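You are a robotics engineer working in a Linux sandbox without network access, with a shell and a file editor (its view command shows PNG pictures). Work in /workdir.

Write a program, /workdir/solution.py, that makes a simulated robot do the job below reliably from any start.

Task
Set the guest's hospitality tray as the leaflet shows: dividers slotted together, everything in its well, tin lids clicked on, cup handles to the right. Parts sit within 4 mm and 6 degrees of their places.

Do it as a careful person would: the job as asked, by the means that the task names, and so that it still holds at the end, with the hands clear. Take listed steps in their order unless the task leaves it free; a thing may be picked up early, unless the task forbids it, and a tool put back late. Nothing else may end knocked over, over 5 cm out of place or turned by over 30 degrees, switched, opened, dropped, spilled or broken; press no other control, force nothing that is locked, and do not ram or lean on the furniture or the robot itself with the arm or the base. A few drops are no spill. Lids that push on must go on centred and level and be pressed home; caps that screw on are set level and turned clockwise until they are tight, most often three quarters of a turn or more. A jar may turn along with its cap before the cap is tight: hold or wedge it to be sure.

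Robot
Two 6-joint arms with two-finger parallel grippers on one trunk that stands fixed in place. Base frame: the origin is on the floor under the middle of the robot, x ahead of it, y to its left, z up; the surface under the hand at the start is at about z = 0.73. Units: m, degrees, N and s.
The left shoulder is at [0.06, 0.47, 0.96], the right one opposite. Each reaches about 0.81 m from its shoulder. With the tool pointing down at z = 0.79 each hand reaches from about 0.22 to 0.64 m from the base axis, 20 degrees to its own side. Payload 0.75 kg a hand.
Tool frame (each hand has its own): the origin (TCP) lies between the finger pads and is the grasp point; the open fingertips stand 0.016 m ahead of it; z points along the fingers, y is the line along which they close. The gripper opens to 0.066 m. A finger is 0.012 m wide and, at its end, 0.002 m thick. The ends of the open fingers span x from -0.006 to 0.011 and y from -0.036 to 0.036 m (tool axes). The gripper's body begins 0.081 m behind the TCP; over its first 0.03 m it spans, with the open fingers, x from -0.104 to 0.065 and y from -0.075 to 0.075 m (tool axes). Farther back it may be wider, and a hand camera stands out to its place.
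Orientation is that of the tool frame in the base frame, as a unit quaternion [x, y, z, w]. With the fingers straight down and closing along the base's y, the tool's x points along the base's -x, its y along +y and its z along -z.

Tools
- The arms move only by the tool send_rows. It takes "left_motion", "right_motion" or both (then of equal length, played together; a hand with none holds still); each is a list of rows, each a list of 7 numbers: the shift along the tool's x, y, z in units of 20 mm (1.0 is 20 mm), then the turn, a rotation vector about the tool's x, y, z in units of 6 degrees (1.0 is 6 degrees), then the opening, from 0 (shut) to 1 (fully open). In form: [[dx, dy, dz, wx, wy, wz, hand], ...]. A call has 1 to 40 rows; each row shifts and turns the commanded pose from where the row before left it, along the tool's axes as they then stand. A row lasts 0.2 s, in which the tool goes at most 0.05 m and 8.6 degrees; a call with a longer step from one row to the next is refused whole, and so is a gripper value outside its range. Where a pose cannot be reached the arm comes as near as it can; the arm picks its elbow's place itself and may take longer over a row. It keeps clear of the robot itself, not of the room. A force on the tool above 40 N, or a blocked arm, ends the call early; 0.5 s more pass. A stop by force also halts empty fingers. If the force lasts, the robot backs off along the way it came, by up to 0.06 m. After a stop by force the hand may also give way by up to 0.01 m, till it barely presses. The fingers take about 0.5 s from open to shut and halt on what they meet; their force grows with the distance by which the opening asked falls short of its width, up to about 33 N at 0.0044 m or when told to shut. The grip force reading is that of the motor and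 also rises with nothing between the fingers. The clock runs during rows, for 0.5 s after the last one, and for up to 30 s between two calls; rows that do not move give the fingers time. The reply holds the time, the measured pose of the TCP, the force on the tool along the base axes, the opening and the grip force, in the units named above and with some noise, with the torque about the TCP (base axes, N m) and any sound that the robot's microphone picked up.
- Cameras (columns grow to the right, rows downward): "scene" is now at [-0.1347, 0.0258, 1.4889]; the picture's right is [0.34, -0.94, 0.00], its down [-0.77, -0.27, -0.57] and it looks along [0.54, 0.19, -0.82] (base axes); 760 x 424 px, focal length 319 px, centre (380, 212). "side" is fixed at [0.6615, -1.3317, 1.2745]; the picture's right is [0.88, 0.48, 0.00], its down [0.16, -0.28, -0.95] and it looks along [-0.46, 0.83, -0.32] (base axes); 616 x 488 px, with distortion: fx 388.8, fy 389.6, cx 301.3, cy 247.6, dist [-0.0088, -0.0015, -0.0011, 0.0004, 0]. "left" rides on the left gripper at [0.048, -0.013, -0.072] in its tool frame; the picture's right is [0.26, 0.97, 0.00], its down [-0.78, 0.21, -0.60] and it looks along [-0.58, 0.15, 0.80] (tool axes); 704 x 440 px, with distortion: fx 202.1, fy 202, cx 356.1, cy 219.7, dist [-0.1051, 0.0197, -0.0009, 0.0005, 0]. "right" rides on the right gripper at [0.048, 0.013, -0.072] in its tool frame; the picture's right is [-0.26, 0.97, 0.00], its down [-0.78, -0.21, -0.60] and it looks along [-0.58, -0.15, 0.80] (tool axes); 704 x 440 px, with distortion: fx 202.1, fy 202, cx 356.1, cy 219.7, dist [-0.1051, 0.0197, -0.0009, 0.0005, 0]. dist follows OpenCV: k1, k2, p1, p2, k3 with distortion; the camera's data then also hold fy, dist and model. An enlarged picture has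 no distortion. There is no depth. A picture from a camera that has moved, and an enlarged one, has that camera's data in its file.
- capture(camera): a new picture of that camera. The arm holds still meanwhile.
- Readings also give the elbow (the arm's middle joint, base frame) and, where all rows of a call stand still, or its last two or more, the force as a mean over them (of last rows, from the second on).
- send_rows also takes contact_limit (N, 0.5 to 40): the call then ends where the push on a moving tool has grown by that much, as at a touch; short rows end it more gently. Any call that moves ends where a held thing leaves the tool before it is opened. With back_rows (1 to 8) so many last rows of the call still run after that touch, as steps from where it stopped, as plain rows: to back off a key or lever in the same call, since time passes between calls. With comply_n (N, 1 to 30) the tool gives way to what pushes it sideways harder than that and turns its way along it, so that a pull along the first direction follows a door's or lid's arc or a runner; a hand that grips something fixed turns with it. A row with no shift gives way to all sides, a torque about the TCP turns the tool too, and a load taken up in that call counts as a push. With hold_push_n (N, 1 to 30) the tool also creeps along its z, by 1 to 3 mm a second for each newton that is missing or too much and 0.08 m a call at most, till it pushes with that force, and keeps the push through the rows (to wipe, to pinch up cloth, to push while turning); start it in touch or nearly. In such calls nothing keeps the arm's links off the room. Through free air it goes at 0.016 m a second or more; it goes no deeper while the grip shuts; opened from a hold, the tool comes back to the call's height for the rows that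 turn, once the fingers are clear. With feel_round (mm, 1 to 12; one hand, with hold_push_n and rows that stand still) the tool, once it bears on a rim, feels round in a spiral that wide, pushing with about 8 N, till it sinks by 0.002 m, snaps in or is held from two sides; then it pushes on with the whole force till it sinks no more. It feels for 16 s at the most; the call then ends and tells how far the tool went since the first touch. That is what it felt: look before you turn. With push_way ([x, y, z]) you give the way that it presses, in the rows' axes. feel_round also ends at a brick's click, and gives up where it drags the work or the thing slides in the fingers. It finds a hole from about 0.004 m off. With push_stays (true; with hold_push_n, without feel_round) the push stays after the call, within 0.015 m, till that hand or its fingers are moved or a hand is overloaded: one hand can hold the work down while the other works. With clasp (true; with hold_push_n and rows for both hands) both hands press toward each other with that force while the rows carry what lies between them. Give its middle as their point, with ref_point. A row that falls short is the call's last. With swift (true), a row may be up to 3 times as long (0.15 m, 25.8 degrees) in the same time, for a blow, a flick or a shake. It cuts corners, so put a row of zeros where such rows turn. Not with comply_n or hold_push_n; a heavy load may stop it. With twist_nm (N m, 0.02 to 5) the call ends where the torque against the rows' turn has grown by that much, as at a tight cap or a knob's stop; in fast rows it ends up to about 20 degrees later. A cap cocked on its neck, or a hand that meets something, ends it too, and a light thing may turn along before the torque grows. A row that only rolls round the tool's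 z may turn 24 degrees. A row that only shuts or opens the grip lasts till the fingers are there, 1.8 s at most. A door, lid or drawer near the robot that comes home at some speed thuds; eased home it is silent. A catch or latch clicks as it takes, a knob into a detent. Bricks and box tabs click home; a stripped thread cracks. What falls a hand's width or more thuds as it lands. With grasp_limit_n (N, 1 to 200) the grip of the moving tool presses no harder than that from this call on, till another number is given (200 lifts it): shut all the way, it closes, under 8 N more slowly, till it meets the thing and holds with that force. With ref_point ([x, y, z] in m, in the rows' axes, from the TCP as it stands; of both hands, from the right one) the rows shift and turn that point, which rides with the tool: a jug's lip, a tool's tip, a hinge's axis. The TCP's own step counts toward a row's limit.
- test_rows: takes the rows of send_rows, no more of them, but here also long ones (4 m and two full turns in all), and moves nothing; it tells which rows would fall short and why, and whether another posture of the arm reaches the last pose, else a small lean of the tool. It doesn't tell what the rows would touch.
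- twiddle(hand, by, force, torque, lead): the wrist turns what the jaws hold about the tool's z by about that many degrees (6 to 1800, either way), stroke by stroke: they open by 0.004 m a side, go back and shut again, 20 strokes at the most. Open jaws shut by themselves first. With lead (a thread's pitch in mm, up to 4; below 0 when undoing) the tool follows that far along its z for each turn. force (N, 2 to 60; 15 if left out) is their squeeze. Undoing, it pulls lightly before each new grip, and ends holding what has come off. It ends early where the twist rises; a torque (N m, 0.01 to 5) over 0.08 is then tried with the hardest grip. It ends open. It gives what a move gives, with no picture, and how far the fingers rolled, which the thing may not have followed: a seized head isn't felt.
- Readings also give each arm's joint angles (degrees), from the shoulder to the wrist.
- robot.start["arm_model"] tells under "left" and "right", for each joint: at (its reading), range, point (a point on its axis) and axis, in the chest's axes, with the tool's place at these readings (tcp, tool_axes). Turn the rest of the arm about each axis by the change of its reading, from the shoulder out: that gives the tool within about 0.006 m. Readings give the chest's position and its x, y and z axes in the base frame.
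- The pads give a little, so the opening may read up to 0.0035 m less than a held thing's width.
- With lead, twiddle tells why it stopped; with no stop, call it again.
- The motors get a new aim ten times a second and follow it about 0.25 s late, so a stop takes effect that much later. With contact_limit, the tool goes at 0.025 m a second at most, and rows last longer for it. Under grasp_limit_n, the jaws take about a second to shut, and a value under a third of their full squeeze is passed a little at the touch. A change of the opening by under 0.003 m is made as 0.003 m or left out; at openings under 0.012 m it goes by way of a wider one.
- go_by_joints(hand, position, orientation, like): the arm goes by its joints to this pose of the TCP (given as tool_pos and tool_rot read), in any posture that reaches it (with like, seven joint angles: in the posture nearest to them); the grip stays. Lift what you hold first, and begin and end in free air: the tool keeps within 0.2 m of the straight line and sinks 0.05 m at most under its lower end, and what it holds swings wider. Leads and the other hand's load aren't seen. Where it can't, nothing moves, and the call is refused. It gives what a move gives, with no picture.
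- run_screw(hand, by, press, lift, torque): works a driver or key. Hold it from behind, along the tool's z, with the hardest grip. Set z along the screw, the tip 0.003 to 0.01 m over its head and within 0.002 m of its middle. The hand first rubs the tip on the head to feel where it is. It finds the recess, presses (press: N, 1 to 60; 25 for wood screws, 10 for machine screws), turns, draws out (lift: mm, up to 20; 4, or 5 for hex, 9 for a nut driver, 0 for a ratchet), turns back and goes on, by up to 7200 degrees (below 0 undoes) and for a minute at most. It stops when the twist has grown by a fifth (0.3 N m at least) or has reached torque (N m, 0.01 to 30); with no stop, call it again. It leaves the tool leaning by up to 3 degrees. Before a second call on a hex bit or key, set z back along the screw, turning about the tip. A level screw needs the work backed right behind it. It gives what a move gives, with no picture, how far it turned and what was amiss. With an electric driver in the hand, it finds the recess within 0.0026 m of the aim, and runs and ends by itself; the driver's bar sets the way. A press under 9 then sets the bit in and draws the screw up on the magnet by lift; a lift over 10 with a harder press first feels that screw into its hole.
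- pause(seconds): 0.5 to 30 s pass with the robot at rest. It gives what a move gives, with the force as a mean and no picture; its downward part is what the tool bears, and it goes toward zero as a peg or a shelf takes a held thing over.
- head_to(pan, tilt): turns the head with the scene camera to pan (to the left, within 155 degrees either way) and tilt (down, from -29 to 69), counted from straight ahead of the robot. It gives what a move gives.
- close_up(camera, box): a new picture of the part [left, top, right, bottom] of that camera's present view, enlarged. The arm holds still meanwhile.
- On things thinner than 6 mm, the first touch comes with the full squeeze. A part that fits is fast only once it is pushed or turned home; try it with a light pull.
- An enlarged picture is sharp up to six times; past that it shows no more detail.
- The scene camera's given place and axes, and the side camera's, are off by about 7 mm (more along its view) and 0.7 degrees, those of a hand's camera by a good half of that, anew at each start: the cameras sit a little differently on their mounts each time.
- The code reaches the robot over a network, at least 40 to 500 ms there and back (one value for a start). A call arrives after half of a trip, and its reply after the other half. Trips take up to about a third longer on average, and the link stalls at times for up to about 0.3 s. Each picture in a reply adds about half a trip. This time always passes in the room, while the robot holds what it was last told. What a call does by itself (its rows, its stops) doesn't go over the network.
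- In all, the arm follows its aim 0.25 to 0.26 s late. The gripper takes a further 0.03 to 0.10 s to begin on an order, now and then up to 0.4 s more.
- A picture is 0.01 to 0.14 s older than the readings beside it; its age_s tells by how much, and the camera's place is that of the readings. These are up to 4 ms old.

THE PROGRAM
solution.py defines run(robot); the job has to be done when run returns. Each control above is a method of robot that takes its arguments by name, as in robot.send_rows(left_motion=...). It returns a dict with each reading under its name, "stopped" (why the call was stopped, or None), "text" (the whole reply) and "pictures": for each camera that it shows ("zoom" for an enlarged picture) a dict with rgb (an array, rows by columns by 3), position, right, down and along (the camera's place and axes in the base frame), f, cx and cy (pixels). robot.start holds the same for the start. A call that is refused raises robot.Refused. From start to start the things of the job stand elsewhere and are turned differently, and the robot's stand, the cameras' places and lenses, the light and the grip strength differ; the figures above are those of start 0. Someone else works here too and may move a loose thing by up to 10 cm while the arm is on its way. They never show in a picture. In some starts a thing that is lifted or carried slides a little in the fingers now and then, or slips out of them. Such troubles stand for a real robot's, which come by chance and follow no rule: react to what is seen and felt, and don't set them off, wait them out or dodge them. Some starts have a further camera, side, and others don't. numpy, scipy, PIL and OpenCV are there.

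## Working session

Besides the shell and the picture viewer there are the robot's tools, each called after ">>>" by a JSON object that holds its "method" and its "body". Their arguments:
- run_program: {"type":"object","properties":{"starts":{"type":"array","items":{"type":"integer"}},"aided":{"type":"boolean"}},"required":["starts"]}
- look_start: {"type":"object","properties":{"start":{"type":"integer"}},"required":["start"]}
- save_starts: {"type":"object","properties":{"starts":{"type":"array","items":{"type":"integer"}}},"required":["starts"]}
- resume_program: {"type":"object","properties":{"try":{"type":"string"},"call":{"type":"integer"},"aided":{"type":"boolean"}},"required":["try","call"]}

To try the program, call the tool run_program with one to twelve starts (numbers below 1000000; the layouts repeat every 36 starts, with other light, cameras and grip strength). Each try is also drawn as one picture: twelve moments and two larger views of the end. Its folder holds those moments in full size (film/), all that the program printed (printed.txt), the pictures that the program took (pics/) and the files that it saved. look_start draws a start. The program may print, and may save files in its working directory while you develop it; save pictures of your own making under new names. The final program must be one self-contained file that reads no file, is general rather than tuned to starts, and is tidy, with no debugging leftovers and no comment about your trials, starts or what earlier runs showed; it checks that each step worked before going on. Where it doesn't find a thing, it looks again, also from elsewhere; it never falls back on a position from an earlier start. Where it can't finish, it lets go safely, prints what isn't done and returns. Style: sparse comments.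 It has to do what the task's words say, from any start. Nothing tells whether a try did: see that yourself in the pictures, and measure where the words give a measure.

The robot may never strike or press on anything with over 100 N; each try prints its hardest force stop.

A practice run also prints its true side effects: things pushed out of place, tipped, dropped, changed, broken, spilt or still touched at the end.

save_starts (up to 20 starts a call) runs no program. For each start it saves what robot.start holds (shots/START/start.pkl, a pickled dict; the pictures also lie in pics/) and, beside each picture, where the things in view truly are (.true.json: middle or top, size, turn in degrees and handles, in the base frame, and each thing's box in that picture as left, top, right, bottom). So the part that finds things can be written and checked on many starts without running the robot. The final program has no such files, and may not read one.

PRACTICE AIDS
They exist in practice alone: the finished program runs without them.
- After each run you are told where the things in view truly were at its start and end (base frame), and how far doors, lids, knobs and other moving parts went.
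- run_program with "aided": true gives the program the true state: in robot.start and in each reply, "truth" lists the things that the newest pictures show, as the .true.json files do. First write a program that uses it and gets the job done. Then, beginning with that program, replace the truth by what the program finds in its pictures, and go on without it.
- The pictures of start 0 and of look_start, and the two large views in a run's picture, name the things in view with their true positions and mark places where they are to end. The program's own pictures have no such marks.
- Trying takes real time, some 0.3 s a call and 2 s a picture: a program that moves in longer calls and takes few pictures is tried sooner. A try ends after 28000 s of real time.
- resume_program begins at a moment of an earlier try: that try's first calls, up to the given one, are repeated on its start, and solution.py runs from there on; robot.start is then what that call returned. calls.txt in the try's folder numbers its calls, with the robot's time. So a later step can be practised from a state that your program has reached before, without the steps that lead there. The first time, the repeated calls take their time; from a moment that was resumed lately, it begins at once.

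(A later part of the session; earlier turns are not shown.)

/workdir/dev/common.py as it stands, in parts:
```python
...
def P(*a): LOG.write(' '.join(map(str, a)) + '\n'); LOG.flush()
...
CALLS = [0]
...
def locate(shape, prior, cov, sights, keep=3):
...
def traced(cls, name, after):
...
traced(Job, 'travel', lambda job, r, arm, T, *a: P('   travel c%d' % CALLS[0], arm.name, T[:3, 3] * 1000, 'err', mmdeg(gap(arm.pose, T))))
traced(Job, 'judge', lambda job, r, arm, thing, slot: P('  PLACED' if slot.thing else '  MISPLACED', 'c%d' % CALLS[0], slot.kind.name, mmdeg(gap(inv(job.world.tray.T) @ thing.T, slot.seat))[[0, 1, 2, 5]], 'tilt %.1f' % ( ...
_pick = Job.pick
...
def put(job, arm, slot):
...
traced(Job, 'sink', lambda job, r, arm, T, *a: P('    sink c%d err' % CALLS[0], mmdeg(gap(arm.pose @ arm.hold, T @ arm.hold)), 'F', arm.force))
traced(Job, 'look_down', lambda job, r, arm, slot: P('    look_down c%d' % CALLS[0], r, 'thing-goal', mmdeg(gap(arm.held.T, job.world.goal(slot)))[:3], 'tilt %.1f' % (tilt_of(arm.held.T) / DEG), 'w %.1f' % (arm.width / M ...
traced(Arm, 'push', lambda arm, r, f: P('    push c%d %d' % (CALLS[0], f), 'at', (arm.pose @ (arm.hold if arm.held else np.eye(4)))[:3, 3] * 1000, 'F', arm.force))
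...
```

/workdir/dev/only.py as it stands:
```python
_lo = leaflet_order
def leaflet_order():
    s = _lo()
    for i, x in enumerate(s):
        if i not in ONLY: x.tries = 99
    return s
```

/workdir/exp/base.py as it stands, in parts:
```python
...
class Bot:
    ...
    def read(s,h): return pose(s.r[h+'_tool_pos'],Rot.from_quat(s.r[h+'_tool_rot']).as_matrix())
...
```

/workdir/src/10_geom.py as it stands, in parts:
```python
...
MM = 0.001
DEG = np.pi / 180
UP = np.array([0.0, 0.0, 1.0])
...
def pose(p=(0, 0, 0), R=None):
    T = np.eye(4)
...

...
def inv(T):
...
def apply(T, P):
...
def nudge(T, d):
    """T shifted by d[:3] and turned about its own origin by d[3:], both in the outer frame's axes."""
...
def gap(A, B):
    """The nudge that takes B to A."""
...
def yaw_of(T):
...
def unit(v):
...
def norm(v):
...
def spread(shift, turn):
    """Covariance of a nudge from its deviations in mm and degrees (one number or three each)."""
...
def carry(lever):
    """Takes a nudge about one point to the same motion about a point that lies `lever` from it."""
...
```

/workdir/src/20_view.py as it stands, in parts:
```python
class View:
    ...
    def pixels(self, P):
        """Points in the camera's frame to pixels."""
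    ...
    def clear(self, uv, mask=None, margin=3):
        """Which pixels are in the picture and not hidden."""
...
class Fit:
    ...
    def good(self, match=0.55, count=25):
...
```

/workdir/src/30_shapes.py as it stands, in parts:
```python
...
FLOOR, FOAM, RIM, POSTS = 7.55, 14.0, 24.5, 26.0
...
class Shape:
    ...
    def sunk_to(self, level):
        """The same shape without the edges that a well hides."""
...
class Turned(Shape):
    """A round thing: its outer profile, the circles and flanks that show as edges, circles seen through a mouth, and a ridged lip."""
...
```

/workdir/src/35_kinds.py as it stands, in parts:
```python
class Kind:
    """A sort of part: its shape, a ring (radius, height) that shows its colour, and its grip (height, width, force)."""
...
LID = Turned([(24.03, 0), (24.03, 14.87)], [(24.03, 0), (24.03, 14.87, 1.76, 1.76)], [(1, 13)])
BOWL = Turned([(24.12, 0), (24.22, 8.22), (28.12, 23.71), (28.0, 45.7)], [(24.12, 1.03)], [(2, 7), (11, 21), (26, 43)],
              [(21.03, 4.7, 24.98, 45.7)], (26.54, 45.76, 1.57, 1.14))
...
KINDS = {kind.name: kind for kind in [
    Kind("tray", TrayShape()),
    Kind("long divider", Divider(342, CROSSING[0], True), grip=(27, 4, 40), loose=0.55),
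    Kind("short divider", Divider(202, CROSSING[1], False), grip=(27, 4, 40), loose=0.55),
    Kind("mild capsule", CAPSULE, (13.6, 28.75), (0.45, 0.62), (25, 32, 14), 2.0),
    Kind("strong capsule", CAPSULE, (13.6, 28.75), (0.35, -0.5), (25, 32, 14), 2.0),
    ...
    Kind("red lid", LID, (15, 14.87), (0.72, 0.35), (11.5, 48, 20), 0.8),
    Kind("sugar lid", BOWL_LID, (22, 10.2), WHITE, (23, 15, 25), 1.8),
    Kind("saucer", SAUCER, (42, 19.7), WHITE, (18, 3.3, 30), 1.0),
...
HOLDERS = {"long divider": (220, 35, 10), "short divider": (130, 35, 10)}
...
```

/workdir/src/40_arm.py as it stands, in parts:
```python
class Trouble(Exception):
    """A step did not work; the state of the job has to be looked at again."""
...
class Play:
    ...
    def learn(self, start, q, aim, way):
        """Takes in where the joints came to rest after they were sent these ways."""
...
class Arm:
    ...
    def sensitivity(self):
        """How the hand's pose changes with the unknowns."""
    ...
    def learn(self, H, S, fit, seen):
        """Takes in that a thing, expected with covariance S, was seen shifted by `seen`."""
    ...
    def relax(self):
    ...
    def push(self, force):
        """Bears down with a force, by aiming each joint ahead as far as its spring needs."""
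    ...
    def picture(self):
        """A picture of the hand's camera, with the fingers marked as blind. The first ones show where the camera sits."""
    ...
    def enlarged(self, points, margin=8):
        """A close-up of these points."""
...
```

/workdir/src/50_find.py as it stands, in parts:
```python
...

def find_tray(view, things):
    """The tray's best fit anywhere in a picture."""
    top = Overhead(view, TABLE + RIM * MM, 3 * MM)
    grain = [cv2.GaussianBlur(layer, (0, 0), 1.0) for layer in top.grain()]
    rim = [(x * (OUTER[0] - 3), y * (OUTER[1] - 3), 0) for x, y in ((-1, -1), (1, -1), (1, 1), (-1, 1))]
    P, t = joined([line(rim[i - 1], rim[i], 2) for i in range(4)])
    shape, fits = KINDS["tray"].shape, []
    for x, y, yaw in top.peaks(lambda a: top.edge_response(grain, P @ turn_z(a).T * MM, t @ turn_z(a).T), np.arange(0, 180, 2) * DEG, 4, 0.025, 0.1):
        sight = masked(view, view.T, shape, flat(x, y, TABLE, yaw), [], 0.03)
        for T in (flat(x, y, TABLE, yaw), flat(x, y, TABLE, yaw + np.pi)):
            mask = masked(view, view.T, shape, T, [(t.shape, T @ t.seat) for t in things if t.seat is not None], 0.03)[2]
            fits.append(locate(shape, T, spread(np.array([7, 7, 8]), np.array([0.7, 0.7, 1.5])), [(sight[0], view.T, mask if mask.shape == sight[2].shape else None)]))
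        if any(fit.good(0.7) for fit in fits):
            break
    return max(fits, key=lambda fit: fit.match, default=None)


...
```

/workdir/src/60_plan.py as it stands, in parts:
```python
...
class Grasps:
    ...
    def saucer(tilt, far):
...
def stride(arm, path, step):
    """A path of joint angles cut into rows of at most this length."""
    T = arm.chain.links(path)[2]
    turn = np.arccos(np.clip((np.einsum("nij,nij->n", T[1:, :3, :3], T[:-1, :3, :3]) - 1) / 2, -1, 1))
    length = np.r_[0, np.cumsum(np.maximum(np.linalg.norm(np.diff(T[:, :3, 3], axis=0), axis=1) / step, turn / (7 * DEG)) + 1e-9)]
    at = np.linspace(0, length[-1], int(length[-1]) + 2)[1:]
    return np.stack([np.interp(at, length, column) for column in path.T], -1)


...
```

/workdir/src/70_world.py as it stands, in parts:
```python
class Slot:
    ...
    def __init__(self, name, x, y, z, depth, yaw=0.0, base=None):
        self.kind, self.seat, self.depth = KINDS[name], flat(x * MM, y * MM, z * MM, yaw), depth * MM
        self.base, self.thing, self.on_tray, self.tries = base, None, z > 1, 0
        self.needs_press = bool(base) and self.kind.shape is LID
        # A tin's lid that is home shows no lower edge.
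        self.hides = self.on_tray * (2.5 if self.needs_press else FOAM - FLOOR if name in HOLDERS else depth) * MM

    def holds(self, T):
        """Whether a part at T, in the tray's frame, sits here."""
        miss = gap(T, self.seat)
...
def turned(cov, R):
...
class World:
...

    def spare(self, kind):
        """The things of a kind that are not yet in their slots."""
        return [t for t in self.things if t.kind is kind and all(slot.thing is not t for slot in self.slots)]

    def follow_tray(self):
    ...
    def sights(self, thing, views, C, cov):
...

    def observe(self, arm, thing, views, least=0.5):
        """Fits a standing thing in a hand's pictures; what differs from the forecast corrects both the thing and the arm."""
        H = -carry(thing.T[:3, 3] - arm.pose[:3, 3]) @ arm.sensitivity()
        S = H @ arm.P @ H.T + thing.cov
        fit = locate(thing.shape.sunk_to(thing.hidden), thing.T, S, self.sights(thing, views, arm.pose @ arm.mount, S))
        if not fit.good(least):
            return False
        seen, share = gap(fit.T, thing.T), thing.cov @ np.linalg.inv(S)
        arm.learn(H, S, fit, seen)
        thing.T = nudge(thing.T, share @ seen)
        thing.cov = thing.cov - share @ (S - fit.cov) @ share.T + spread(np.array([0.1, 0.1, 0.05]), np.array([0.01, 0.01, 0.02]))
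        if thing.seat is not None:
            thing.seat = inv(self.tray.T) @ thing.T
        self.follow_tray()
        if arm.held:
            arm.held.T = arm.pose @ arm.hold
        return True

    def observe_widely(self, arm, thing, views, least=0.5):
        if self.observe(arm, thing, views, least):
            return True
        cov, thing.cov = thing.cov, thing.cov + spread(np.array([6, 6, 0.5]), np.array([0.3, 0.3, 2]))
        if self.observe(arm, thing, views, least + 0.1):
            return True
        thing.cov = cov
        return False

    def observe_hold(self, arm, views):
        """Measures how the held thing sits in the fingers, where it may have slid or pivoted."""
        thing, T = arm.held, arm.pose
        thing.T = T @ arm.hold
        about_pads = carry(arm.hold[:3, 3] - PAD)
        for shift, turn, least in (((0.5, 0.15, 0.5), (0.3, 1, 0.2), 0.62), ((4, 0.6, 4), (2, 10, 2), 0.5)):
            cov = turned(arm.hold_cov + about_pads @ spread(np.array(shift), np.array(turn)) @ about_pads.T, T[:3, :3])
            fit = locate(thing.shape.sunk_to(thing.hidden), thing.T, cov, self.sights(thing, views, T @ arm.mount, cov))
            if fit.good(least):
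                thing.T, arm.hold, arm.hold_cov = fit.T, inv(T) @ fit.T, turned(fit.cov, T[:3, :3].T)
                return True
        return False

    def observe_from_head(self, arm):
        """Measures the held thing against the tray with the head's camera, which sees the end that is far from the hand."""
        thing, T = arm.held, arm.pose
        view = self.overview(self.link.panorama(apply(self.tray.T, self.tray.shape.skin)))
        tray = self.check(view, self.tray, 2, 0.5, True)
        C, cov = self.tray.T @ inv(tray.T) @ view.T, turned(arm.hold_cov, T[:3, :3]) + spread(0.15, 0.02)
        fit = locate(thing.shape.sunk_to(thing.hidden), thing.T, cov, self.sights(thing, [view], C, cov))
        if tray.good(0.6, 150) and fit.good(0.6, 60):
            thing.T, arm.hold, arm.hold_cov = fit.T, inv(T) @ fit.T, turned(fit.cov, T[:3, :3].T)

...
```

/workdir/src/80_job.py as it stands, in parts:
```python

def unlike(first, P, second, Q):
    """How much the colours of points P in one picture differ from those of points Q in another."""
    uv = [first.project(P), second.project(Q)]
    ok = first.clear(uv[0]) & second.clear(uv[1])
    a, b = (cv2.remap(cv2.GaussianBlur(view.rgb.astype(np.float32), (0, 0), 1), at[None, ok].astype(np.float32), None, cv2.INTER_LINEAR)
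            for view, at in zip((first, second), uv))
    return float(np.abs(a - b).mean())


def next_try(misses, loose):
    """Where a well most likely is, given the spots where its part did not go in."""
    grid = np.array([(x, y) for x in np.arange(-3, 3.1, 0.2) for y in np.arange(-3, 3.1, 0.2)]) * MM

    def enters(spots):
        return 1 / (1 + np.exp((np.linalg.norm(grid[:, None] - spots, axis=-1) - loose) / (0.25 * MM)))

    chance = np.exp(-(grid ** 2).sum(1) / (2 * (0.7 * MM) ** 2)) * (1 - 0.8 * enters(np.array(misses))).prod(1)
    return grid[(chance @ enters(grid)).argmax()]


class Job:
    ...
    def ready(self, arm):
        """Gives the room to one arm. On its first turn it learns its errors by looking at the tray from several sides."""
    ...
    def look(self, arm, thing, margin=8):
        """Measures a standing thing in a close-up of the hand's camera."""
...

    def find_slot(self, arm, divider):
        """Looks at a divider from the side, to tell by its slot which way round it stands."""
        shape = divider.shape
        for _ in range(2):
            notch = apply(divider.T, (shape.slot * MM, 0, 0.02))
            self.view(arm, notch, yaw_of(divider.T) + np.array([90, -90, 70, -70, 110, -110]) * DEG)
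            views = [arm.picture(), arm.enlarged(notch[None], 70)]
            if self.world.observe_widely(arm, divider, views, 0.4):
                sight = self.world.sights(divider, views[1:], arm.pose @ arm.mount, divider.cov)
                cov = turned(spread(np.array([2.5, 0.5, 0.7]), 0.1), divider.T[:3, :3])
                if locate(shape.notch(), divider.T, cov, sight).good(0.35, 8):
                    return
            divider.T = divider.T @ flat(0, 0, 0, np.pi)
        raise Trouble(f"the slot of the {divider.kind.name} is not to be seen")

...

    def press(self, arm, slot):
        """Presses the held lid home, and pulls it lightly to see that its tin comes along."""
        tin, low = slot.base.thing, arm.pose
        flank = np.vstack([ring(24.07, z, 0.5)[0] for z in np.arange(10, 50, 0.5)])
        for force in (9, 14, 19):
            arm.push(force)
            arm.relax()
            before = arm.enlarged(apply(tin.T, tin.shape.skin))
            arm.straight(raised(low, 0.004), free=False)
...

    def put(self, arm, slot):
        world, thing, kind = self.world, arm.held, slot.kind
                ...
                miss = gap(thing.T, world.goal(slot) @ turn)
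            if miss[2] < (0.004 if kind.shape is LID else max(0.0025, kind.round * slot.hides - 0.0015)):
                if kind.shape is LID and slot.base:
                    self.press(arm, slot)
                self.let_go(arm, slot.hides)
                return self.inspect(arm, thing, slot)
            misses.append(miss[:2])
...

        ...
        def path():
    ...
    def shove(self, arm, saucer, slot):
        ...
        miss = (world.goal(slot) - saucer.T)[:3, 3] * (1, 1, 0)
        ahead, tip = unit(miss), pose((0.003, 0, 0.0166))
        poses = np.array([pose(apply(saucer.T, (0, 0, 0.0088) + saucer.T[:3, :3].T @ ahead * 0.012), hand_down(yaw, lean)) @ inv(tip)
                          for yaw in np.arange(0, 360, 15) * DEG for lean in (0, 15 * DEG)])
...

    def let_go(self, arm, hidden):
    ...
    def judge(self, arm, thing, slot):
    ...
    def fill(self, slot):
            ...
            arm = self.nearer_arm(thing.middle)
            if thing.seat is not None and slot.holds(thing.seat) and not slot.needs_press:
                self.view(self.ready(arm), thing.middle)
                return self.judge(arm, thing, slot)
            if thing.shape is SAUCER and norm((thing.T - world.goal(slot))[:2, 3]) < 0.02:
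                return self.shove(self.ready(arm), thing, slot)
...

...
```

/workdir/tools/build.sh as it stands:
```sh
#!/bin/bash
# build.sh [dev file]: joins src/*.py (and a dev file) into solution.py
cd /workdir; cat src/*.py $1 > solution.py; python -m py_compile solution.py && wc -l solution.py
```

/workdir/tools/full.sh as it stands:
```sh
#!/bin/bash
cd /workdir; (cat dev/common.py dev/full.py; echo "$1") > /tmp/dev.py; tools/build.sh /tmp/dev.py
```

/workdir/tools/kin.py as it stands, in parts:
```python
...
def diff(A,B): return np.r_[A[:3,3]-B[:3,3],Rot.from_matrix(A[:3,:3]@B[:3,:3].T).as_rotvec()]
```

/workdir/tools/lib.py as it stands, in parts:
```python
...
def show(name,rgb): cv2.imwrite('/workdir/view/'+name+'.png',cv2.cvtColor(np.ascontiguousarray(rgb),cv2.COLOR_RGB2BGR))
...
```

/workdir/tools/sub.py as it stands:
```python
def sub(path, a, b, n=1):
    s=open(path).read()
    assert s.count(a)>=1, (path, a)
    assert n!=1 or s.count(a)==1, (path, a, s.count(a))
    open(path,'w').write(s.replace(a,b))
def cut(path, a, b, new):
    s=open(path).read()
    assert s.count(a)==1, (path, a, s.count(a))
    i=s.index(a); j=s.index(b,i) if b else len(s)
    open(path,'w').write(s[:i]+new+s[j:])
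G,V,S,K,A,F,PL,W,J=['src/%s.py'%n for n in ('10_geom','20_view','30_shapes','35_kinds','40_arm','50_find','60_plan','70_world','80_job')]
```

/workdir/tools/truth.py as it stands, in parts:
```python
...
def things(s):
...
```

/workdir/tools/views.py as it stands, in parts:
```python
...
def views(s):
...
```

```bash
cd /workdir && cp -r src /tmp/src_036 && python - <<'E'
exec(open('tools/sub.py').read())
# kinds
sub(K,'''BOWL = Turned(''','''LID_ON_TIN = Turned([(24.05, -40), (24.05, 14.87)], [(24.03, 14.87, 1.76, 1.76)], [(-40, 13)])
SHUT_TIN = Turned([(24.05, 0), (24.05, 65.37)], [(24.07, 1), (24.03, 65.37, 1.76, 1.76)], [(2, 63)])
BOWL = Turned(''')
sub(K,'''    Kind("sugar lid",''','''    Kind("shut green tin", SHUT_TIN, (15, 65.37), (-0.55, -0.05), (45, 48, 25), 0.9),
    Kind("shut red tin", SHUT_TIN, (15, 65.37), (0.72, 0.35), (45, 48, 25), 0.9),
    Kind("sugar lid",''')
# seam
sub(F,'''def find_tray(view, things):''','''def seam(view, C, mask, lid):
    """How dark a line runs under a lid's rim: the gap that it leaves till it has clicked. It is 1 if the place does not show."""
    eye = apply(inv(lid.T), C[:3, 3])
    a, z = np.meshgrid(np.arctan2(eye[1], eye[0]) + np.linspace(-50, 50, 80) * DEG, np.arange(-4.5, 3.1, 0.2))
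    uv = view.pixels(apply(inv(C) @ lid.T, np.stack([24.05 * np.cos(a), 24.05 * np.sin(a), z], -1) * MM))
    shown = view.clear(uv, mask).all(0)
    if shown.sum() < 20:
        return 1.0
    light = cv2.remap(view.rgb.sum(-1, np.float32), uv[:, shown].astype(np.float32), None, cv2.INTER_LINEAR)
    light = np.median(light / np.median(light, 0), 1)
    return float((np.minimum(np.maximum.accumulate(light), np.maximum.accumulate(light[::-1])[::-1]) - light).max())


def find_tray(view, things):''')
# world
sub(W,'''    def spare(self, kind):''','''    def join(self, lid, slot):
        """Makes one thing of a tin and the lid that has clicked onto it."""
        base, tin = slot.base, slot.base.thing
        tin.kind = base.kind = KINDS["shut " + tin.kind.name]
        tin.shape, tin.T, tin.cov = tin.kind.shape, lid.T @ inv(slot.seat) @ base.seat, lid.cov + spread(0.5, 0.2)
        tin.seat, base.thing, base.tries = inv(self.tray.T) @ tin.T, None, 0
        self.things.remove(lid)
        self.slots.remove(slot)
        return tin, base

    def gapes(self, lid, view):
        return seam(*self.sights(lid, [view], view.T, lid.cov)[0], lid) > 0.06

    def spare(self, kind):''')
cut(W,'    def observe(self, arm, thing, views, least=0.5):','    def observe_hold','''    def observe(self, arm, thing, views, least=0.5):
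        """Fits a standing thing in a hand's pictures; what differs from the forecast corrects both the thing and the arm."""
        H = -carry(thing.T[:3, 3] - arm.pose[:3, 3]) @ arm.sensitivity()
        pushed = spread(np.array([6, 6, 0.5]), np.array([0.3, 0.3, 2])) + (thing is not self.tray) * spread(np.array([0, 0, 2]), np.array([4, 4, 0]))
        fit = None
        for trial_cov in (thing.cov, thing.cov + pushed):
            trial_S = H @ arm.P @ H.T + trial_cov
            trial = locate(thing.shape.sunk_to(thing.hidden), thing.T, trial_S, self.sights(thing, views, arm.pose @ arm.mount, trial_S))
            if trial.good(least):
                fit, cov, S = trial, trial_cov, trial_S
            if trial.good(0.7):
                break
            least = max(least + 0.1, trial.match + 0.12)
        if fit is None:
            return False
        seen, share = gap(fit.T, thing.T), cov @ np.linalg.inv(S)
        arm.learn(H, S, fit, seen)
        thing.T = nudge(thing.T, share @ seen)
        thing.cov = cov - share @ (S - fit.cov) @ share.T + spread(np.array([0.1, 0.1, 0.05]), np.array([0.01, 0.01, 0.02]))
        if thing.seat is not None:
            thing.seat = inv(self.tray.T) @ thing.T
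        self.follow_tray()
        if arm.held:
            arm.held.T = arm.pose @ arm.hold
        return True

''')
sub(J,'observe_widely','observe',0)
sub(W,'''        """Measures the held thing against the tray with the head's camera, which sees the end that is far from the hand."""''',
'''        """Measures the held thing against the tray with the head's camera, and tells whether the tray is where it was."""''')
sub(W,'''            thing.T, arm.hold, arm.hold_cov = fit.T, inv(T) @ fit.T, turned(fit.cov, T[:3, :3].T)

    def overview''','''            thing.T, arm.hold, arm.hold_cov = fit.T, inv(T) @ fit.T, turned(fit.cov, T[:3, :3].T)
        return tray.good(0.6, 150) and norm((tray.T - self.tray.T)[:2, 3]) < 3 * MM

    def overview''')
# job
cut(J,'def unlike(','def next_try','')
cut(J,'''        if not world.observe(arm, world.tray, views) and slot.on_tray:''','''    def find_slot''','''        seen = world.observe(arm, world.tray, views) or not slot.on_tray
        if not seen or isinstance(thing.shape, Divider):
            if not world.observe_from_head(arm) and not seen:
                raise Trouble("the tray is not where it was")
        if slot.base:
            world.observe(arm, slot.base.thing, views[::-1])

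''')
cut(J,'    def press(self, arm, slot):','    def put(self','''    def press(self, arm):
        """Presses the held lid home, till no gap shows under its rim."""
        lid = arm.held
        lid.shape, lid.hidden = LID_ON_TIN, 0.0
        for force in (9, 14, 19):
            arm.push(force)
            arm.relax()
            view = arm.enlarged(apply(arm.pose @ arm.hold, LID.skin), 30)
            if self.world.observe_hold(arm, [view]) and not self.world.gapes(lid, view):
                break

''')
sub(J,'''            if miss[2] < (0.004 if kind.shape is LID else max(0.0025, kind.round * slot.hides - 0.0015)):
                if kind.shape is LID and slot.base:
                    self.press(arm, slot)
                self.let_go(arm, slot.hides)
''','''            if miss[2] < slot.entered:
                if slot.needs_press:
                    with contextlib.suppress(Trouble):
                        self.press(arm)
                self.let_go(arm, 0.0 if slot.needs_press else slot.hides)
''')
sub(W,'''        self.hides = self.on_tray * (2.5 if self.needs_press else FOAM - FLOOR if name in HOLDERS else depth) * MM
''','''        self.hides = self.on_tray * (2.5 if self.needs_press else FOAM - FLOOR if name in HOLDERS else depth) * MM
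        # A part that is less high above its seat than this has gone in.
        self.entered = 0.004 if self.needs_press else max(0.0025, (self.kind.round and name != "bottle") * self.hides - 0.0015)
''')
sub(J,'''        world.observe(arm, world.tray, [arm.picture()])
        self.look(arm, thing)
''','''        world.observe(arm, world.tray, [arm.picture()])
        if slot.needs_press:
            thing.shape, thing.hidden = LID_ON_TIN, 0.0
            self.view(arm, thing.T[:3, 3], yaw_of(world.tray.T) + np.array([60, 90, 120, -60, -90, -120]) * DEG, (0.125, 0.15, 0.19))
            if world.gapes(thing, self.look(arm, thing)):
                return
            thing, slot = world.join(thing, slot)
        self.look(arm, thing)
''')
sub(J,'''            if thing.seat is not None and slot.holds(thing.seat) and not slot.needs_press:
                self.view(self.ready(arm), thing.middle)
                return self.judge(arm, thing, slot)
''','''            if thing.seat is not None and (slot.holds(thing.seat) or slot.needs_press and norm((thing.seat - slot.seat)[:3, 3]) < 0.012):
                self.view(self.ready(arm), thing.middle)
                self.judge(arm, thing, slot)
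                if slot.thing or slot not in world.slots:
                    return
''')
# shove along the saucer's own plane
sub(J,'''        ahead, tip = unit(miss), pose((0.003, 0, 0.0166))
''','''        ahead, tip = unit(miss - UP * (miss @ saucer.T[:3, 2]) / saucer.T[2, 2]), pose((0.003, 0, 0.0166))
''')
sub(J,"(0, 0, 0.0088) + saucer","(0, 0, 0.0084) + saucer")
# elbow
sub(PL,'''    length = np.r_[0, np.cumsum(np.maximum(np.linalg.norm(np.diff(T[:, :3, 3], axis=0), axis=1) / step, turn / (7 * DEG)) + 1e-9)]
''','''    shift, bend = np.linalg.norm(np.diff(T[:, :3, 3], axis=0), axis=1), np.abs(np.diff(np.log(np.maximum(path[:, 2], 0.1))))
    length = np.r_[0, np.cumsum(np.maximum.reduce([shift / step, turn / (7 * DEG), bend / 0.1]) + 1e-9)]
''')
E
python - <<'E'
import os; os.chdir('/workdir')
exec(open('tools/sub.py').read())
sub('dev/common.py',"P('    look_down c%d' % CALLS[0], r, 'thing-goal'","P('    look_down c%d' % CALLS[0], 'thing-goal'")
open('dev/common.py','a').write('''_seam = seam
def seam(view, C, mask, lid):
    r = _seam(view, C, mask, lid)
    eye = apply(inv(lid.T), C[:3, 3])
    P('  SEAM c%d %.3f angle %.0f far %.0f' % (CALLS[0], r, np.degrees(np.arctan2(np.hypot(*eye[:2]) - 0.024, eye[2])), norm(eye) / MM))
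    pickle.dump((view.rgb, view.f, view.c, view.dist, C, mask, lid.T), open('seam%d.pkl' % CALLS[0], 'wb'))
    return r
''')
sub('dev/common.py',"traced(Job, 'judge', lambda job, r, arm, thing, slot: P('  PLACED' if slot.thing else '  MISPLACED',","traced(Job, 'judge', lambda job, r, arm, thing, slot: P('  PLACED' if slot.thing or slot not in job.world.slots and slot.base.thing else '  MISPLACED',")
open('dev/seamtest.py','w').write('''_press = Job.press
def press(job, arm):
    lid = arm.held; lid.shape, lid.hidden = LID_ON_TIN, 0.0
    view = arm.enlarged(apply(arm.pose @ arm.hold, LID.skin), 30)
    if job.world.observe_hold(arm, [view]): P('  BEFORE'); job.world.gapes(lid, view)
    _press(job, arm)
Job.press = press
''')
E
grep -n "observe_widely" src/* dev/*; tools/full.sh "ONLY=(8,9,11,12)
$(cat dev/only.py dev/seamtest.py)"
```

```text
dev/lash.py:7:        w.observe_widely(arm, tray, [arm.picture()])
2418 solution.py
```

>>> {"method": "run_program", "body": {"starts": [1,7,11,16,20,25,30,33]}}

```text
start 1: the program ran to its end; ended at 1000 s after 996 calls; force stops 0; side effects: none; picture: runs/037_start1/film.png
truly, at the start (base frame, m): hospitality tray middle [0.412, 0.018, 0.743], turned -91.0 degrees; long divider middle [0.571, -0.002, 0.751], turned -83.0 degrees; short divider middle [0.455, -0.205, 0.751], turned 7.0 degrees; strong coffee capsule middle [0.402, -0.402, 0.744], turned -178.0 degrees; strong coffee capsule middle [0.299, -0.383, 0.744], turned -99.0 degrees; mild coffee capsule middle [0.328, -0.291, 0.744], turned -52.0 degrees; mild coffee capsule middle [0.599, -0.208, 0.744], turned 6.0 degrees; milk portion middle [0.356, -0.469, 0.743], turned 5.0 degrees; milk portion middle [0.464, -0.454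, 0.743], turned 108.0 degrees; green tea tin middle [0.643, -0.33, 0.76], turned 74.0 degrees; breakfast tea tin middle [0.565, -0.344, 0.76], turned -107.0 degrees; sugar bowl middle [0.648, 0.423, 0.753], turned 11.0 degrees; sugar bowl lid middle [0.542, 0.49, 0.744], turned 130.0 degrees; saucer middle [0.349, 0.318, 0.74], turned -97.0 degrees; coffee cup middle [0.477, 0.25, 0.758], turned -4.0 degrees; saucer middle [0.361, 0.526, 0.74], turned -96.0 degrees
truly, at the end (base frame, m): hospitality tray middle [0.413, 0.018, 0.743], turned -91.0 degrees; long divider middle [0.571, -0.002, 0.751], turned -83.0 degrees; short divider middle [0.455, -0.205, 0.751], turned 7.0 degrees; strong coffee capsule middle [0.402, -0.402, 0.744], turned -178.0 degrees; strong coffee capsule middle [0.299, -0.383, 0.744], turned -99.0 degrees; mild coffee capsule middle [0.328, -0.291, 0.744], turned -52.0 degrees; mild coffee capsule middle [0.599, -0.208, 0.744], turned 6.0 degrees; milk portion middle [0.356, -0.469, 0.743], turned 5.0 degrees; milk portion middle [0.464, -0.454, 0.743], turned 108.0 degrees; green tea tin middle [0.473, 0.031, 0.768], turned 109.0 degrees; breakfast tea tin middle [0.471, -0.032, 0.768], turned -110.0 degrees; sugar bowl middle [0.648, 0.423, 0.753], turned 11.0 degrees; sugar bowl lid middle [0.542, 0.49, 0.744], turned 130.0 degrees; saucer middle [0.349, 0.318, 0.74], turned -97.0 degrees; coffee cup middle [0.477, 0.25, 0.758], turned -4.0 degrees; saucer middle [0.361, 0.526, 0.74], turned -96.0 degrees
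Not done: long divider, short divider, strong capsule, strong capsule, mild capsule, mild capsule, milk, milk, green tin, sugar bowl, green lid, sugar lid, saucer, saucer, cup, cup, bottle, bottle

start 7: the program ran to its end; ended at 974 s after 801 calls; force stops 0; side effects: none; picture: runs/037_start7/film.png
truly, at the start (base frame, m): hospitality tray middle [0.462, -0.035, 0.743], turned -93.0 degrees; long divider middle [0.628, -0.011, 0.751], turned -96.0 degrees; short divider middle [0.463, -0.257, 0.751], turned 0.0 degrees; strong coffee capsule middle [0.385, -0.34, 0.744], turned 127.0 degrees; strong coffee capsule middle [0.406, -0.473, 0.744], turned 53.0 degrees; mild coffee capsule middle [0.442, -0.407, 0.744], turned 171.0 degrees; mild coffee capsule middle [0.676, -0.336, 0.744], turned -15.0 degrees; milk portion middle [0.666, -0.266, 0.743], turned -178.0 degrees; milk portion middle [0.328, -0.418, 0.743], turned 25.0 degrees; green tea tin middle [0.678, -0.45, 0.76], turned 41.0 degrees; breakfast tea tin middle [0.6, -0.357, 0.76], turned -62.0 degrees; sugar bowl middle [0.718, 0.282, 0.753], turned -2.0 degrees; sugar bowl lid middle [0.611, 0.394, 0.744], turned -92.0 degrees; saucer middle [0.391, 0.395, 0.74], turned 175.0 degrees; coffee cup middle [0.544, 0.211, 0.758], turned 9.0 degrees; saucer middle [0.759, 0.424, 0.74], turned -118.0 degrees
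truly, at the end (base frame, m): hospitality tray middle [0.462, -0.036, 0.743], turned -93.0 degrees; long divider middle [0.628, -0.011, 0.751], turned -96.0 degrees; short divider middle [0.463, -0.257, 0.751], turned 0.0 degrees; strong coffee capsule middle [0.385, -0.34, 0.744], turned 127.0 degrees; strong coffee capsule middle [0.406, -0.473, 0.744], turned 53.0 degrees; mild coffee capsule middle [0.442, -0.407, 0.744], turned 171.0 degrees; mild coffee capsule middle [0.676, -0.336, 0.744], turned -15.0 degrees; milk portion middle [0.666, -0.266, 0.743], turned -178.0 degrees; milk portion middle [0.328, -0.418, 0.743], turned 25.0 degrees; green tea tin middle [0.521, -0.026, 0.768], turned 85.0 degrees; breakfast tea tin middle [0.519, -0.087, 0.768], turned -23.0 degrees; sugar bowl middle [0.718, 0.282, 0.753], turned -2.0 degrees; sugar bowl lid middle [0.611, 0.394, 0.744], turned -92.0 degrees; saucer middle [0.391, 0.395, 0.74], turned 175.0 degrees; coffee cup middle [0.544, 0.211, 0.758], turned 9.0 degrees; saucer middle [0.759, 0.424, 0.74], turned -118.0 degrees
Not done: long divider, short divider, strong capsule, strong capsule, mild capsule, mild capsule, milk, milk, red tin, sugar bowl, red lid, sugar lid, saucer, saucer, cup, cup, bottle, bottle

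start 11: the program ran to its end; ended at 891 s after 758 calls; force stops 0; side effects: none; picture: runs/037_start11/film.png
truly, at the start (base frame, m): hospitality tray middle [0.386, 0.066, 0.743], turned -91.0 degrees; long divider middle [0.564, -0.006, 0.751], turned -101.0 degrees; short divider middle [0.388, -0.157, 0.751], turned 1.0 degrees; strong coffee capsule middle [0.479, -0.329, 0.744], turned -76.0 degrees; strong coffee capsule middle [0.492, -0.43, 0.744], turned 174.0 degrees; mild coffee capsule middle [0.305, -0.404, 0.744], turned 75.0 degrees; mild coffee capsule middle [0.311, -0.299, 0.744], turned 152.0 degrees; milk portion middle [0.547, -0.356, 0.743], turned 166.0 degrees; milk portion middle [0.671, -0.226, 0.743], turned 121.0 degrees; green tea tin middle [0.542, -0.293, 0.76], turned -89.0 degrees; breakfast tea tin middle [0.559, -0.218, 0.76], turned -96.0 degrees; sugar bowl middle [0.632, 0.496, 0.753], turned -125.0 degrees; sugar bowl lid middle [0.524, 0.566, 0.744], turned -142.0 degrees; saucer middle [0.359, 0.338, 0.74], turned -118.0 degrees; coffee cup middle [0.487, 0.361, 0.758], turned -108.0 degrees; saucer middle [0.366, 0.505, 0.74], turned -63.0 degrees
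truly, at the end (base frame, m): hospitality tray middle [0.386, 0.066, 0.743], turned -92.0 degrees; long divider middle [0.564, -0.006, 0.751], turned -101.0 degrees; short divider middle [0.388, -0.157, 0.751], turned 1.0 degrees; strong coffee capsule middle [0.479, -0.329, 0.744], turned -76.0 degrees; strong coffee capsule middle [0.492, -0.43, 0.744], turned 174.0 degrees; mild coffee capsule middle [0.305, -0.404, 0.744], turned 75.0 degrees; mild coffee capsule middle [0.311, -0.299, 0.744], turned 152.0 degrees; milk portion middle [0.547, -0.356, 0.743], turned 166.0 degrees; milk portion middle [0.671, -0.226, 0.743], turned 121.0 degrees; green tea tin middle [0.444, 0.076, 0.768], turned -58.0 degrees; breakfast tea tin middle [0.444, 0.017, 0.768], turned -82.0 degrees; sugar bowl middle [0.632, 0.496, 0.753], turned -125.0 degrees; sugar bowl lid middle [0.524, 0.566, 0.744], turned -142.0 degrees; saucer middle [0.359, 0.338, 0.74], turned -118.0 degrees; coffee cup middle [0.487, 0.361, 0.758], turned -108.0 degrees; saucer middle [0.366, 0.505, 0.74], turned -63.0 degrees
Not done: long divider, short divider, strong capsule, strong capsule, mild capsule, mild capsule, milk, milk, red tin, sugar bowl, red lid, sugar lid, saucer, saucer, cup, cup, bottle, bottle

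start 16: the program ran to its end; ended at 1636 s after 1464 calls; force stops 0; side effects: none; picture: runs/037_start16/film.png
truly, at the start (base frame, m): hospitality tray middle [0.34, -0.089, 0.743], turned -90.0 degrees; long divider middle [0.546, -0.111, 0.751], turned -91.0 degrees; short divider middle [0.356, -0.304, 0.751], turned 0.0 degrees; strong coffee capsule middle [0.299, -0.374, 0.744], turned -178.0 degrees; strong coffee capsule middle [0.34, -0.461, 0.744], turned 64.0 degrees; mild coffee capsule middle [0.502, -0.533, 0.744], turned 49.0 degrees; mild coffee capsule middle [0.561, -0.335, 0.744], turned 89.0 degrees; milk portion middle [0.27, -0.509, 0.743], turned -132.0 degrees; milk portion middle [0.546, -0.416, 0.743], turned 142.0 degrees; green tea tin middle [0.48, -0.445, 0.76], turned -11.0 degrees; breakfast tea tin middle [0.475, -0.361, 0.76], turned -91.0 degrees; sugar bowl middle [0.54, 0.366, 0.753], turned 10.0 degrees; sugar bowl lid middle [0.432, 0.362, 0.744], turned -86.0 degrees; saucer middle [0.304, 0.171, 0.74], turned -83.0 degrees; coffee cup middle [0.428, 0.146, 0.758], turned 14.0 degrees; saucer middle [0.294, 0.318, 0.74], turned -110.0 degrees
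truly, at the end (base frame, m): hospitality tray middle [0.34, -0.088, 0.743], turned -90.0 degrees; long divider middle [0.546, -0.111, 0.751], turned -91.0 degrees; short divider middle [0.356, -0.304, 0.751], turned 0.0 degrees; strong coffee capsule middle [0.299, -0.374, 0.744], turned -178.0 degrees; strong coffee capsule middle [0.34, -0.461, 0.744], turned 64.0 degrees; mild coffee capsule middle [0.502, -0.533, 0.744], turned 49.0 degrees; mild coffee capsule middle [0.561, -0.335, 0.744], turned 89.0 degrees; milk portion middle [0.27, -0.509, 0.743], turned -132.0 degrees; milk portion middle [0.546, -0.416, 0.743], turned 142.0 degrees; green tea tin middle [0.398, -0.074, 0.768], turned -1.0 degrees; breakfast tea tin middle [0.399, -0.135, 0.768], turned -3.0 degrees; sugar bowl middle [0.54, 0.366, 0.753], turned 10.0 degrees; sugar bowl lid middle [0.432, 0.362, 0.744], turned -86.0 degrees; saucer middle [0.304, 0.171, 0.74], turned -83.0 degrees; coffee cup middle [0.428, 0.146, 0.758], turned 14.0 degrees; saucer middle [0.294, 0.318, 0.74], turned -110.0 degrees
Not done: long divider, short divider, strong capsule, strong capsule, mild capsule, mild capsule, milk, milk, green tin, sugar bowl, green lid, red lid, sugar lid, saucer, saucer, cup, cup, bottle, bottle

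start 20: the program ran to its end; ended at 1125 s after 1073 calls; force stops 0; side effects: none; picture: runs/037_start20/film.png
truly, at the start (base frame, m): hospitality tray middle [0.457, -0.038, 0.743], turned -87.0 degrees; long divider middle [0.63, 0.021, 0.751], turned -96.0 degrees; short divider middle [0.467, -0.262, 0.751], turned 1.0 degrees; strong coffee capsule middle [0.418, -0.327, 0.744], turned -112.0 degrees; strong coffee capsule middle [0.591, -0.378, 0.744], turned -111.0 degrees; mild coffee capsule middle [0.344, -0.48, 0.744], turned 107.0 degrees; mild coffee capsule middle [0.759, -0.422, 0.744], turned 1.0 degrees; milk portion middle [0.409, -0.392, 0.743], turned 80.0 degrees; milk portion middle [0.456, -0.514, 0.743], turned -112.0 degrees; green tea tin middle [0.575, -0.468, 0.76], turned -91.0 degrees; breakfast tea tin middle [0.612, -0.303, 0.76], turned -80.0 degrees; sugar bowl middle [0.635, 0.39, 0.753], turned -113.0 degrees; sugar bowl lid middle [0.551, 0.417, 0.744], turned -9.0 degrees; saucer middle [0.398, 0.27, 0.74], turned -103.0 degrees; coffee cup middle [0.531, 0.204, 0.758], turned 13.0 degrees; saucer middle [0.371, 0.428, 0.74], turned -58.0 degrees
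truly, at the end (base frame, m): hospitality tray middle [0.457, -0.038, 0.743], turned -87.0 degrees; long divider middle [0.63, 0.021, 0.751], turned -96.0 degrees; short divider middle [0.467, -0.262, 0.751], turned 1.0 degrees; strong coffee capsule middle [0.418, -0.327, 0.744], turned -112.0 degrees; strong coffee capsule middle [0.591, -0.378, 0.744], turned -111.0 degrees; mild coffee capsule middle [0.344, -0.48, 0.744], turned 107.0 degrees; mild coffee capsule middle [0.759, -0.422, 0.744], turned 1.0 degrees; milk portion middle [0.409, -0.392, 0.743], turned 80.0 degrees; milk portion middle [0.456, -0.514, 0.743], turned -112.0 degrees; green tea tin middle [0.515, -0.022, 0.768], turned -88.0 degrees; breakfast tea tin middle [0.518, -0.083, 0.771], turned -38.0 degrees; sugar bowl middle [0.635, 0.39, 0.753], turned -113.0 degrees; sugar bowl lid middle [0.551, 0.417, 0.744], turned -9.0 degrees; saucer middle [0.398, 0.27, 0.74], turned -103.0 degrees; coffee cup middle [0.531, 0.204, 0.758], turned 13.0 degrees; saucer middle [0.371, 0.428, 0.74], turned -58.0 degrees
Not done: long divider, short divider, strong capsule, strong capsule, mild capsule, mild capsule, milk, milk, red tin, sugar bowl, green lid, red lid, sugar lid, saucer, saucer, cup, cup, bottle, bottle

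start 25: the program ran to its end; ended at 1297 s after 1271 calls; force stops 0; side effects: none; picture: runs/037_start25/film.png
truly, at the start (base frame, m): hospitality tray middle [0.429, -0.087, 0.743], turned -93.0 degrees; long divider middle [0.583, -0.075, 0.751], turned -90.0 degrees; short divider middle [0.413, -0.307, 0.751], turned 0.0 degrees; strong coffee capsule middle [0.495, -0.364, 0.744], turned 142.0 degrees; strong coffee capsule middle [0.273, -0.275, 0.744], turned -107.0 degrees; mild coffee capsule middle [0.464, -0.533, 0.744], turned 69.0 degrees; mild coffee capsule middle [0.574, -0.559, 0.744], turned -42.0 degrees; milk portion middle [0.331, -0.396, 0.743], turned -60.0 degrees; milk portion middle [0.339, -0.541, 0.743], turned -23.0 degrees; green tea tin middle [0.4, -0.47, 0.76], turned -9.0 degrees; breakfast tea tin middle [0.589, -0.346, 0.76], turned -69.0 degrees; sugar bowl middle [0.635, 0.335, 0.753], turned -135.0 degrees; sugar bowl lid middle [0.499, 0.397, 0.744], turned -91.0 degrees; saucer middle [0.34, 0.193, 0.74], turned -91.0 degrees; coffee cup middle [0.483, 0.159, 0.758], turned 7.0 degrees; saucer middle [0.334, 0.386, 0.74], turned -103.0 degrees
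truly, at the end (base frame, m): hospitality tray middle [0.43, -0.087, 0.743], turned -93.0 degrees; long divider middle [0.583, -0.075, 0.751], turned -90.0 degrees; short divider middle [0.413, -0.307, 0.751], turned 0.0 degrees; strong coffee capsule middle [0.495, -0.364, 0.744], turned 142.0 degrees; strong coffee capsule middle [0.273, -0.275, 0.744], turned -107.0 degrees; mild coffee capsule middle [0.464, -0.533, 0.744], turned 69.0 degrees; mild coffee capsule middle [0.574, -0.559, 0.744], turned -42.0 degrees; milk portion middle [0.331, -0.396, 0.743], turned -60.0 degrees; milk portion middle [0.339, -0.541, 0.743], turned -23.0 degrees; green tea tin middle [0.49, -0.077, 0.768], turned 20.0 degrees; breakfast tea tin middle [0.487, -0.139, 0.768], turned -53.0 degrees; sugar bowl middle [0.635, 0.335, 0.753], turned -135.0 degrees; sugar bowl lid middle [0.499, 0.397, 0.744], turned -91.0 degrees; saucer middle [0.34, 0.193, 0.74], turned -91.0 degrees; coffee cup middle [0.483, 0.159, 0.758], turned 7.0 degrees; saucer middle [0.334, 0.386, 0.74], turned -103.0 degrees
Not done: long divider, short divider, strong capsule, strong capsule, mild capsule, mild capsule, milk, milk, red tin, sugar bowl, red lid, sugar lid, saucer, saucer, cup, cup, bottle, bottle

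start 30: the program ran to its end; ended at 1217 s after 1300 calls; force stops 0; side effects: none; picture: runs/037_start30/film.png
truly, at the start (base frame, m): hospitality tray middle [0.433, -0.089, 0.743], turned -88.0 degrees; long divider middle [0.594, -0.12, 0.751], turned -88.0 degrees; short divider middle [0.413, -0.307, 0.751], turned 0.0 degrees; strong coffee capsule middle [0.527, -0.548, 0.744], turned -174.0 degrees; strong coffee capsule middle [0.293, -0.422, 0.744], turned -112.0 degrees; mild coffee capsule middle [0.28, -0.519, 0.744], turned 158.0 degrees; mild coffee capsule middle [0.426, -0.501, 0.744], turned -101.0 degrees; milk portion middle [0.581, -0.355, 0.743], turned 56.0 degrees; milk portion middle [0.343, -0.521, 0.743], turned -7.0 degrees; green tea tin middle [0.683, -0.478, 0.76], turned -175.0 degrees; breakfast tea tin middle [0.666, -0.321, 0.76], turned 98.0 degrees; sugar bowl middle [0.664, 0.347, 0.753], turned -54.0 degrees; sugar bowl lid middle [0.479, 0.41, 0.744], turned -5.0 degrees; saucer middle [0.345, 0.226, 0.74], turned 157.0 degrees; coffee cup middle [0.483, 0.162, 0.758], turned 10.0 degrees; saucer middle [0.322, 0.378, 0.74], turned -88.0 degrees
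truly, at the end (base frame, m): hospitality tray middle [0.433, -0.088, 0.743], turned -88.0 degrees; long divider middle [0.594, -0.12, 0.751], turned -88.0 degrees; short divider middle [0.413, -0.307, 0.751], turned 0.0 degrees; strong coffee capsule middle [0.527, -0.548, 0.744], turned -174.0 degrees; strong coffee capsule middle [0.293, -0.422, 0.744], turned -112.0 degrees; mild coffee capsule middle [0.28, -0.519, 0.744], turned 158.0 degrees; mild coffee capsule middle [0.426, -0.501, 0.744], turned -101.0 degrees; milk portion middle [0.581, -0.355, 0.743], turned 56.0 degrees; milk portion middle [0.343, -0.521, 0.743], turned -7.0 degrees; green tea tin middle [0.491, -0.073, 0.768], turned -128.0 degrees; breakfast tea tin middle [0.494, -0.134, 0.768], turned 146.0 degrees; sugar bowl middle [0.664, 0.347, 0.753], turned -54.0 degrees; sugar bowl lid middle [0.479, 0.41, 0.744], turned -5.0 degrees; saucer middle [0.345, 0.226, 0.74], turned 157.0 degrees; coffee cup middle [0.483, 0.162, 0.758], turned 10.0 degrees; saucer middle [0.322, 0.378, 0.74], turned -88.0 degrees
Not done: long divider, short divider, strong capsule, strong capsule, mild capsule, mild capsule, milk, milk, red tin, sugar bowl, green lid, red lid, sugar lid, saucer, saucer, cup, cup, bottle, bottle

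start 33: the program ran to its end; ended at 1034 s after 883 calls; force stops 0; side effects: none; picture: runs/037_start33/film.png
truly, at the start (base frame, m): hospitality tray middle [0.414, 0.069, 0.743], turned -90.0 degrees; long divider middle [0.558, 0.125, 0.751], turned -90.0 degrees; short divider middle [0.464, -0.149, 0.751], turned 5.0 degrees; strong coffee capsule middle [0.339, -0.267, 0.744], turned 127.0 degrees; strong coffee capsule middle [0.463, -0.396, 0.744], turned 43.0 degrees; mild coffee capsule middle [0.317, -0.346, 0.744], turned 148.0 degrees; mild coffee capsule middle [0.7, -0.367, 0.744], turned -152.0 degrees; milk portion middle [0.398, -0.372, 0.743], turned -49.0 degrees; milk portion middle [0.303, -0.206, 0.743], turned 63.0 degrees; green tea tin middle [0.563, -0.31, 0.76], turned -99.0 degrees; breakfast tea tin middle [0.654, -0.213, 0.76], turned -69.0 degrees; sugar bowl middle [0.593, 0.561, 0.753], turned 26.0 degrees; sugar bowl lid middle [0.475, 0.498, 0.744], turned -73.0 degrees; saucer middle [0.333, 0.33, 0.74], turned -93.0 degrees; coffee cup middle [0.474, 0.314, 0.758], turned 4.0 degrees; saucer middle [0.35, 0.501, 0.74], turned -26.0 degrees
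truly, at the end (base frame, m): hospitality tray middle [0.414, 0.068, 0.743], turned -91.0 degrees; long divider middle [0.558, 0.125, 0.751], turned -90.0 degrees; short divider middle [0.464, -0.149, 0.751], turned 5.0 degrees; strong coffee capsule middle [0.339, -0.267, 0.744], turned 127.0 degrees; strong coffee capsule middle [0.463, -0.396, 0.744], turned 43.0 degrees; mild coffee capsule middle [0.317, -0.346, 0.744], turned 148.0 degrees; mild coffee capsule middle [0.7, -0.367, 0.744], turned -152.0 degrees; milk portion middle [0.398, -0.372, 0.743], turned -49.0 degrees; milk portion middle [0.303, -0.206, 0.743], turned 63.0 degrees; green tea tin middle [0.493, 0.061, 0.77], turned -118.0 degrees; breakfast tea tin middle [0.475, -0.001, 0.775], turned -23.0 degrees; sugar bowl middle [0.593, 0.561, 0.753], turned 26.0 degrees; sugar bowl lid middle [0.475, 0.498, 0.744], turned -73.0 degrees; saucer middle [0.333, 0.33, 0.74], turned -93.0 degrees; coffee cup middle [0.474, 0.314, 0.758], turned 4.0 degrees; saucer middle [0.35, 0.501, 0.74], turned -26.0 degrees
Not done: long divider, short divider, strong capsule, strong capsule, mild capsule, mild capsule, milk, milk, green tin, red tin, sugar bowl, green lid, red lid, sugar lid, saucer, saucer, cup, cup, bottle, bottle
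```

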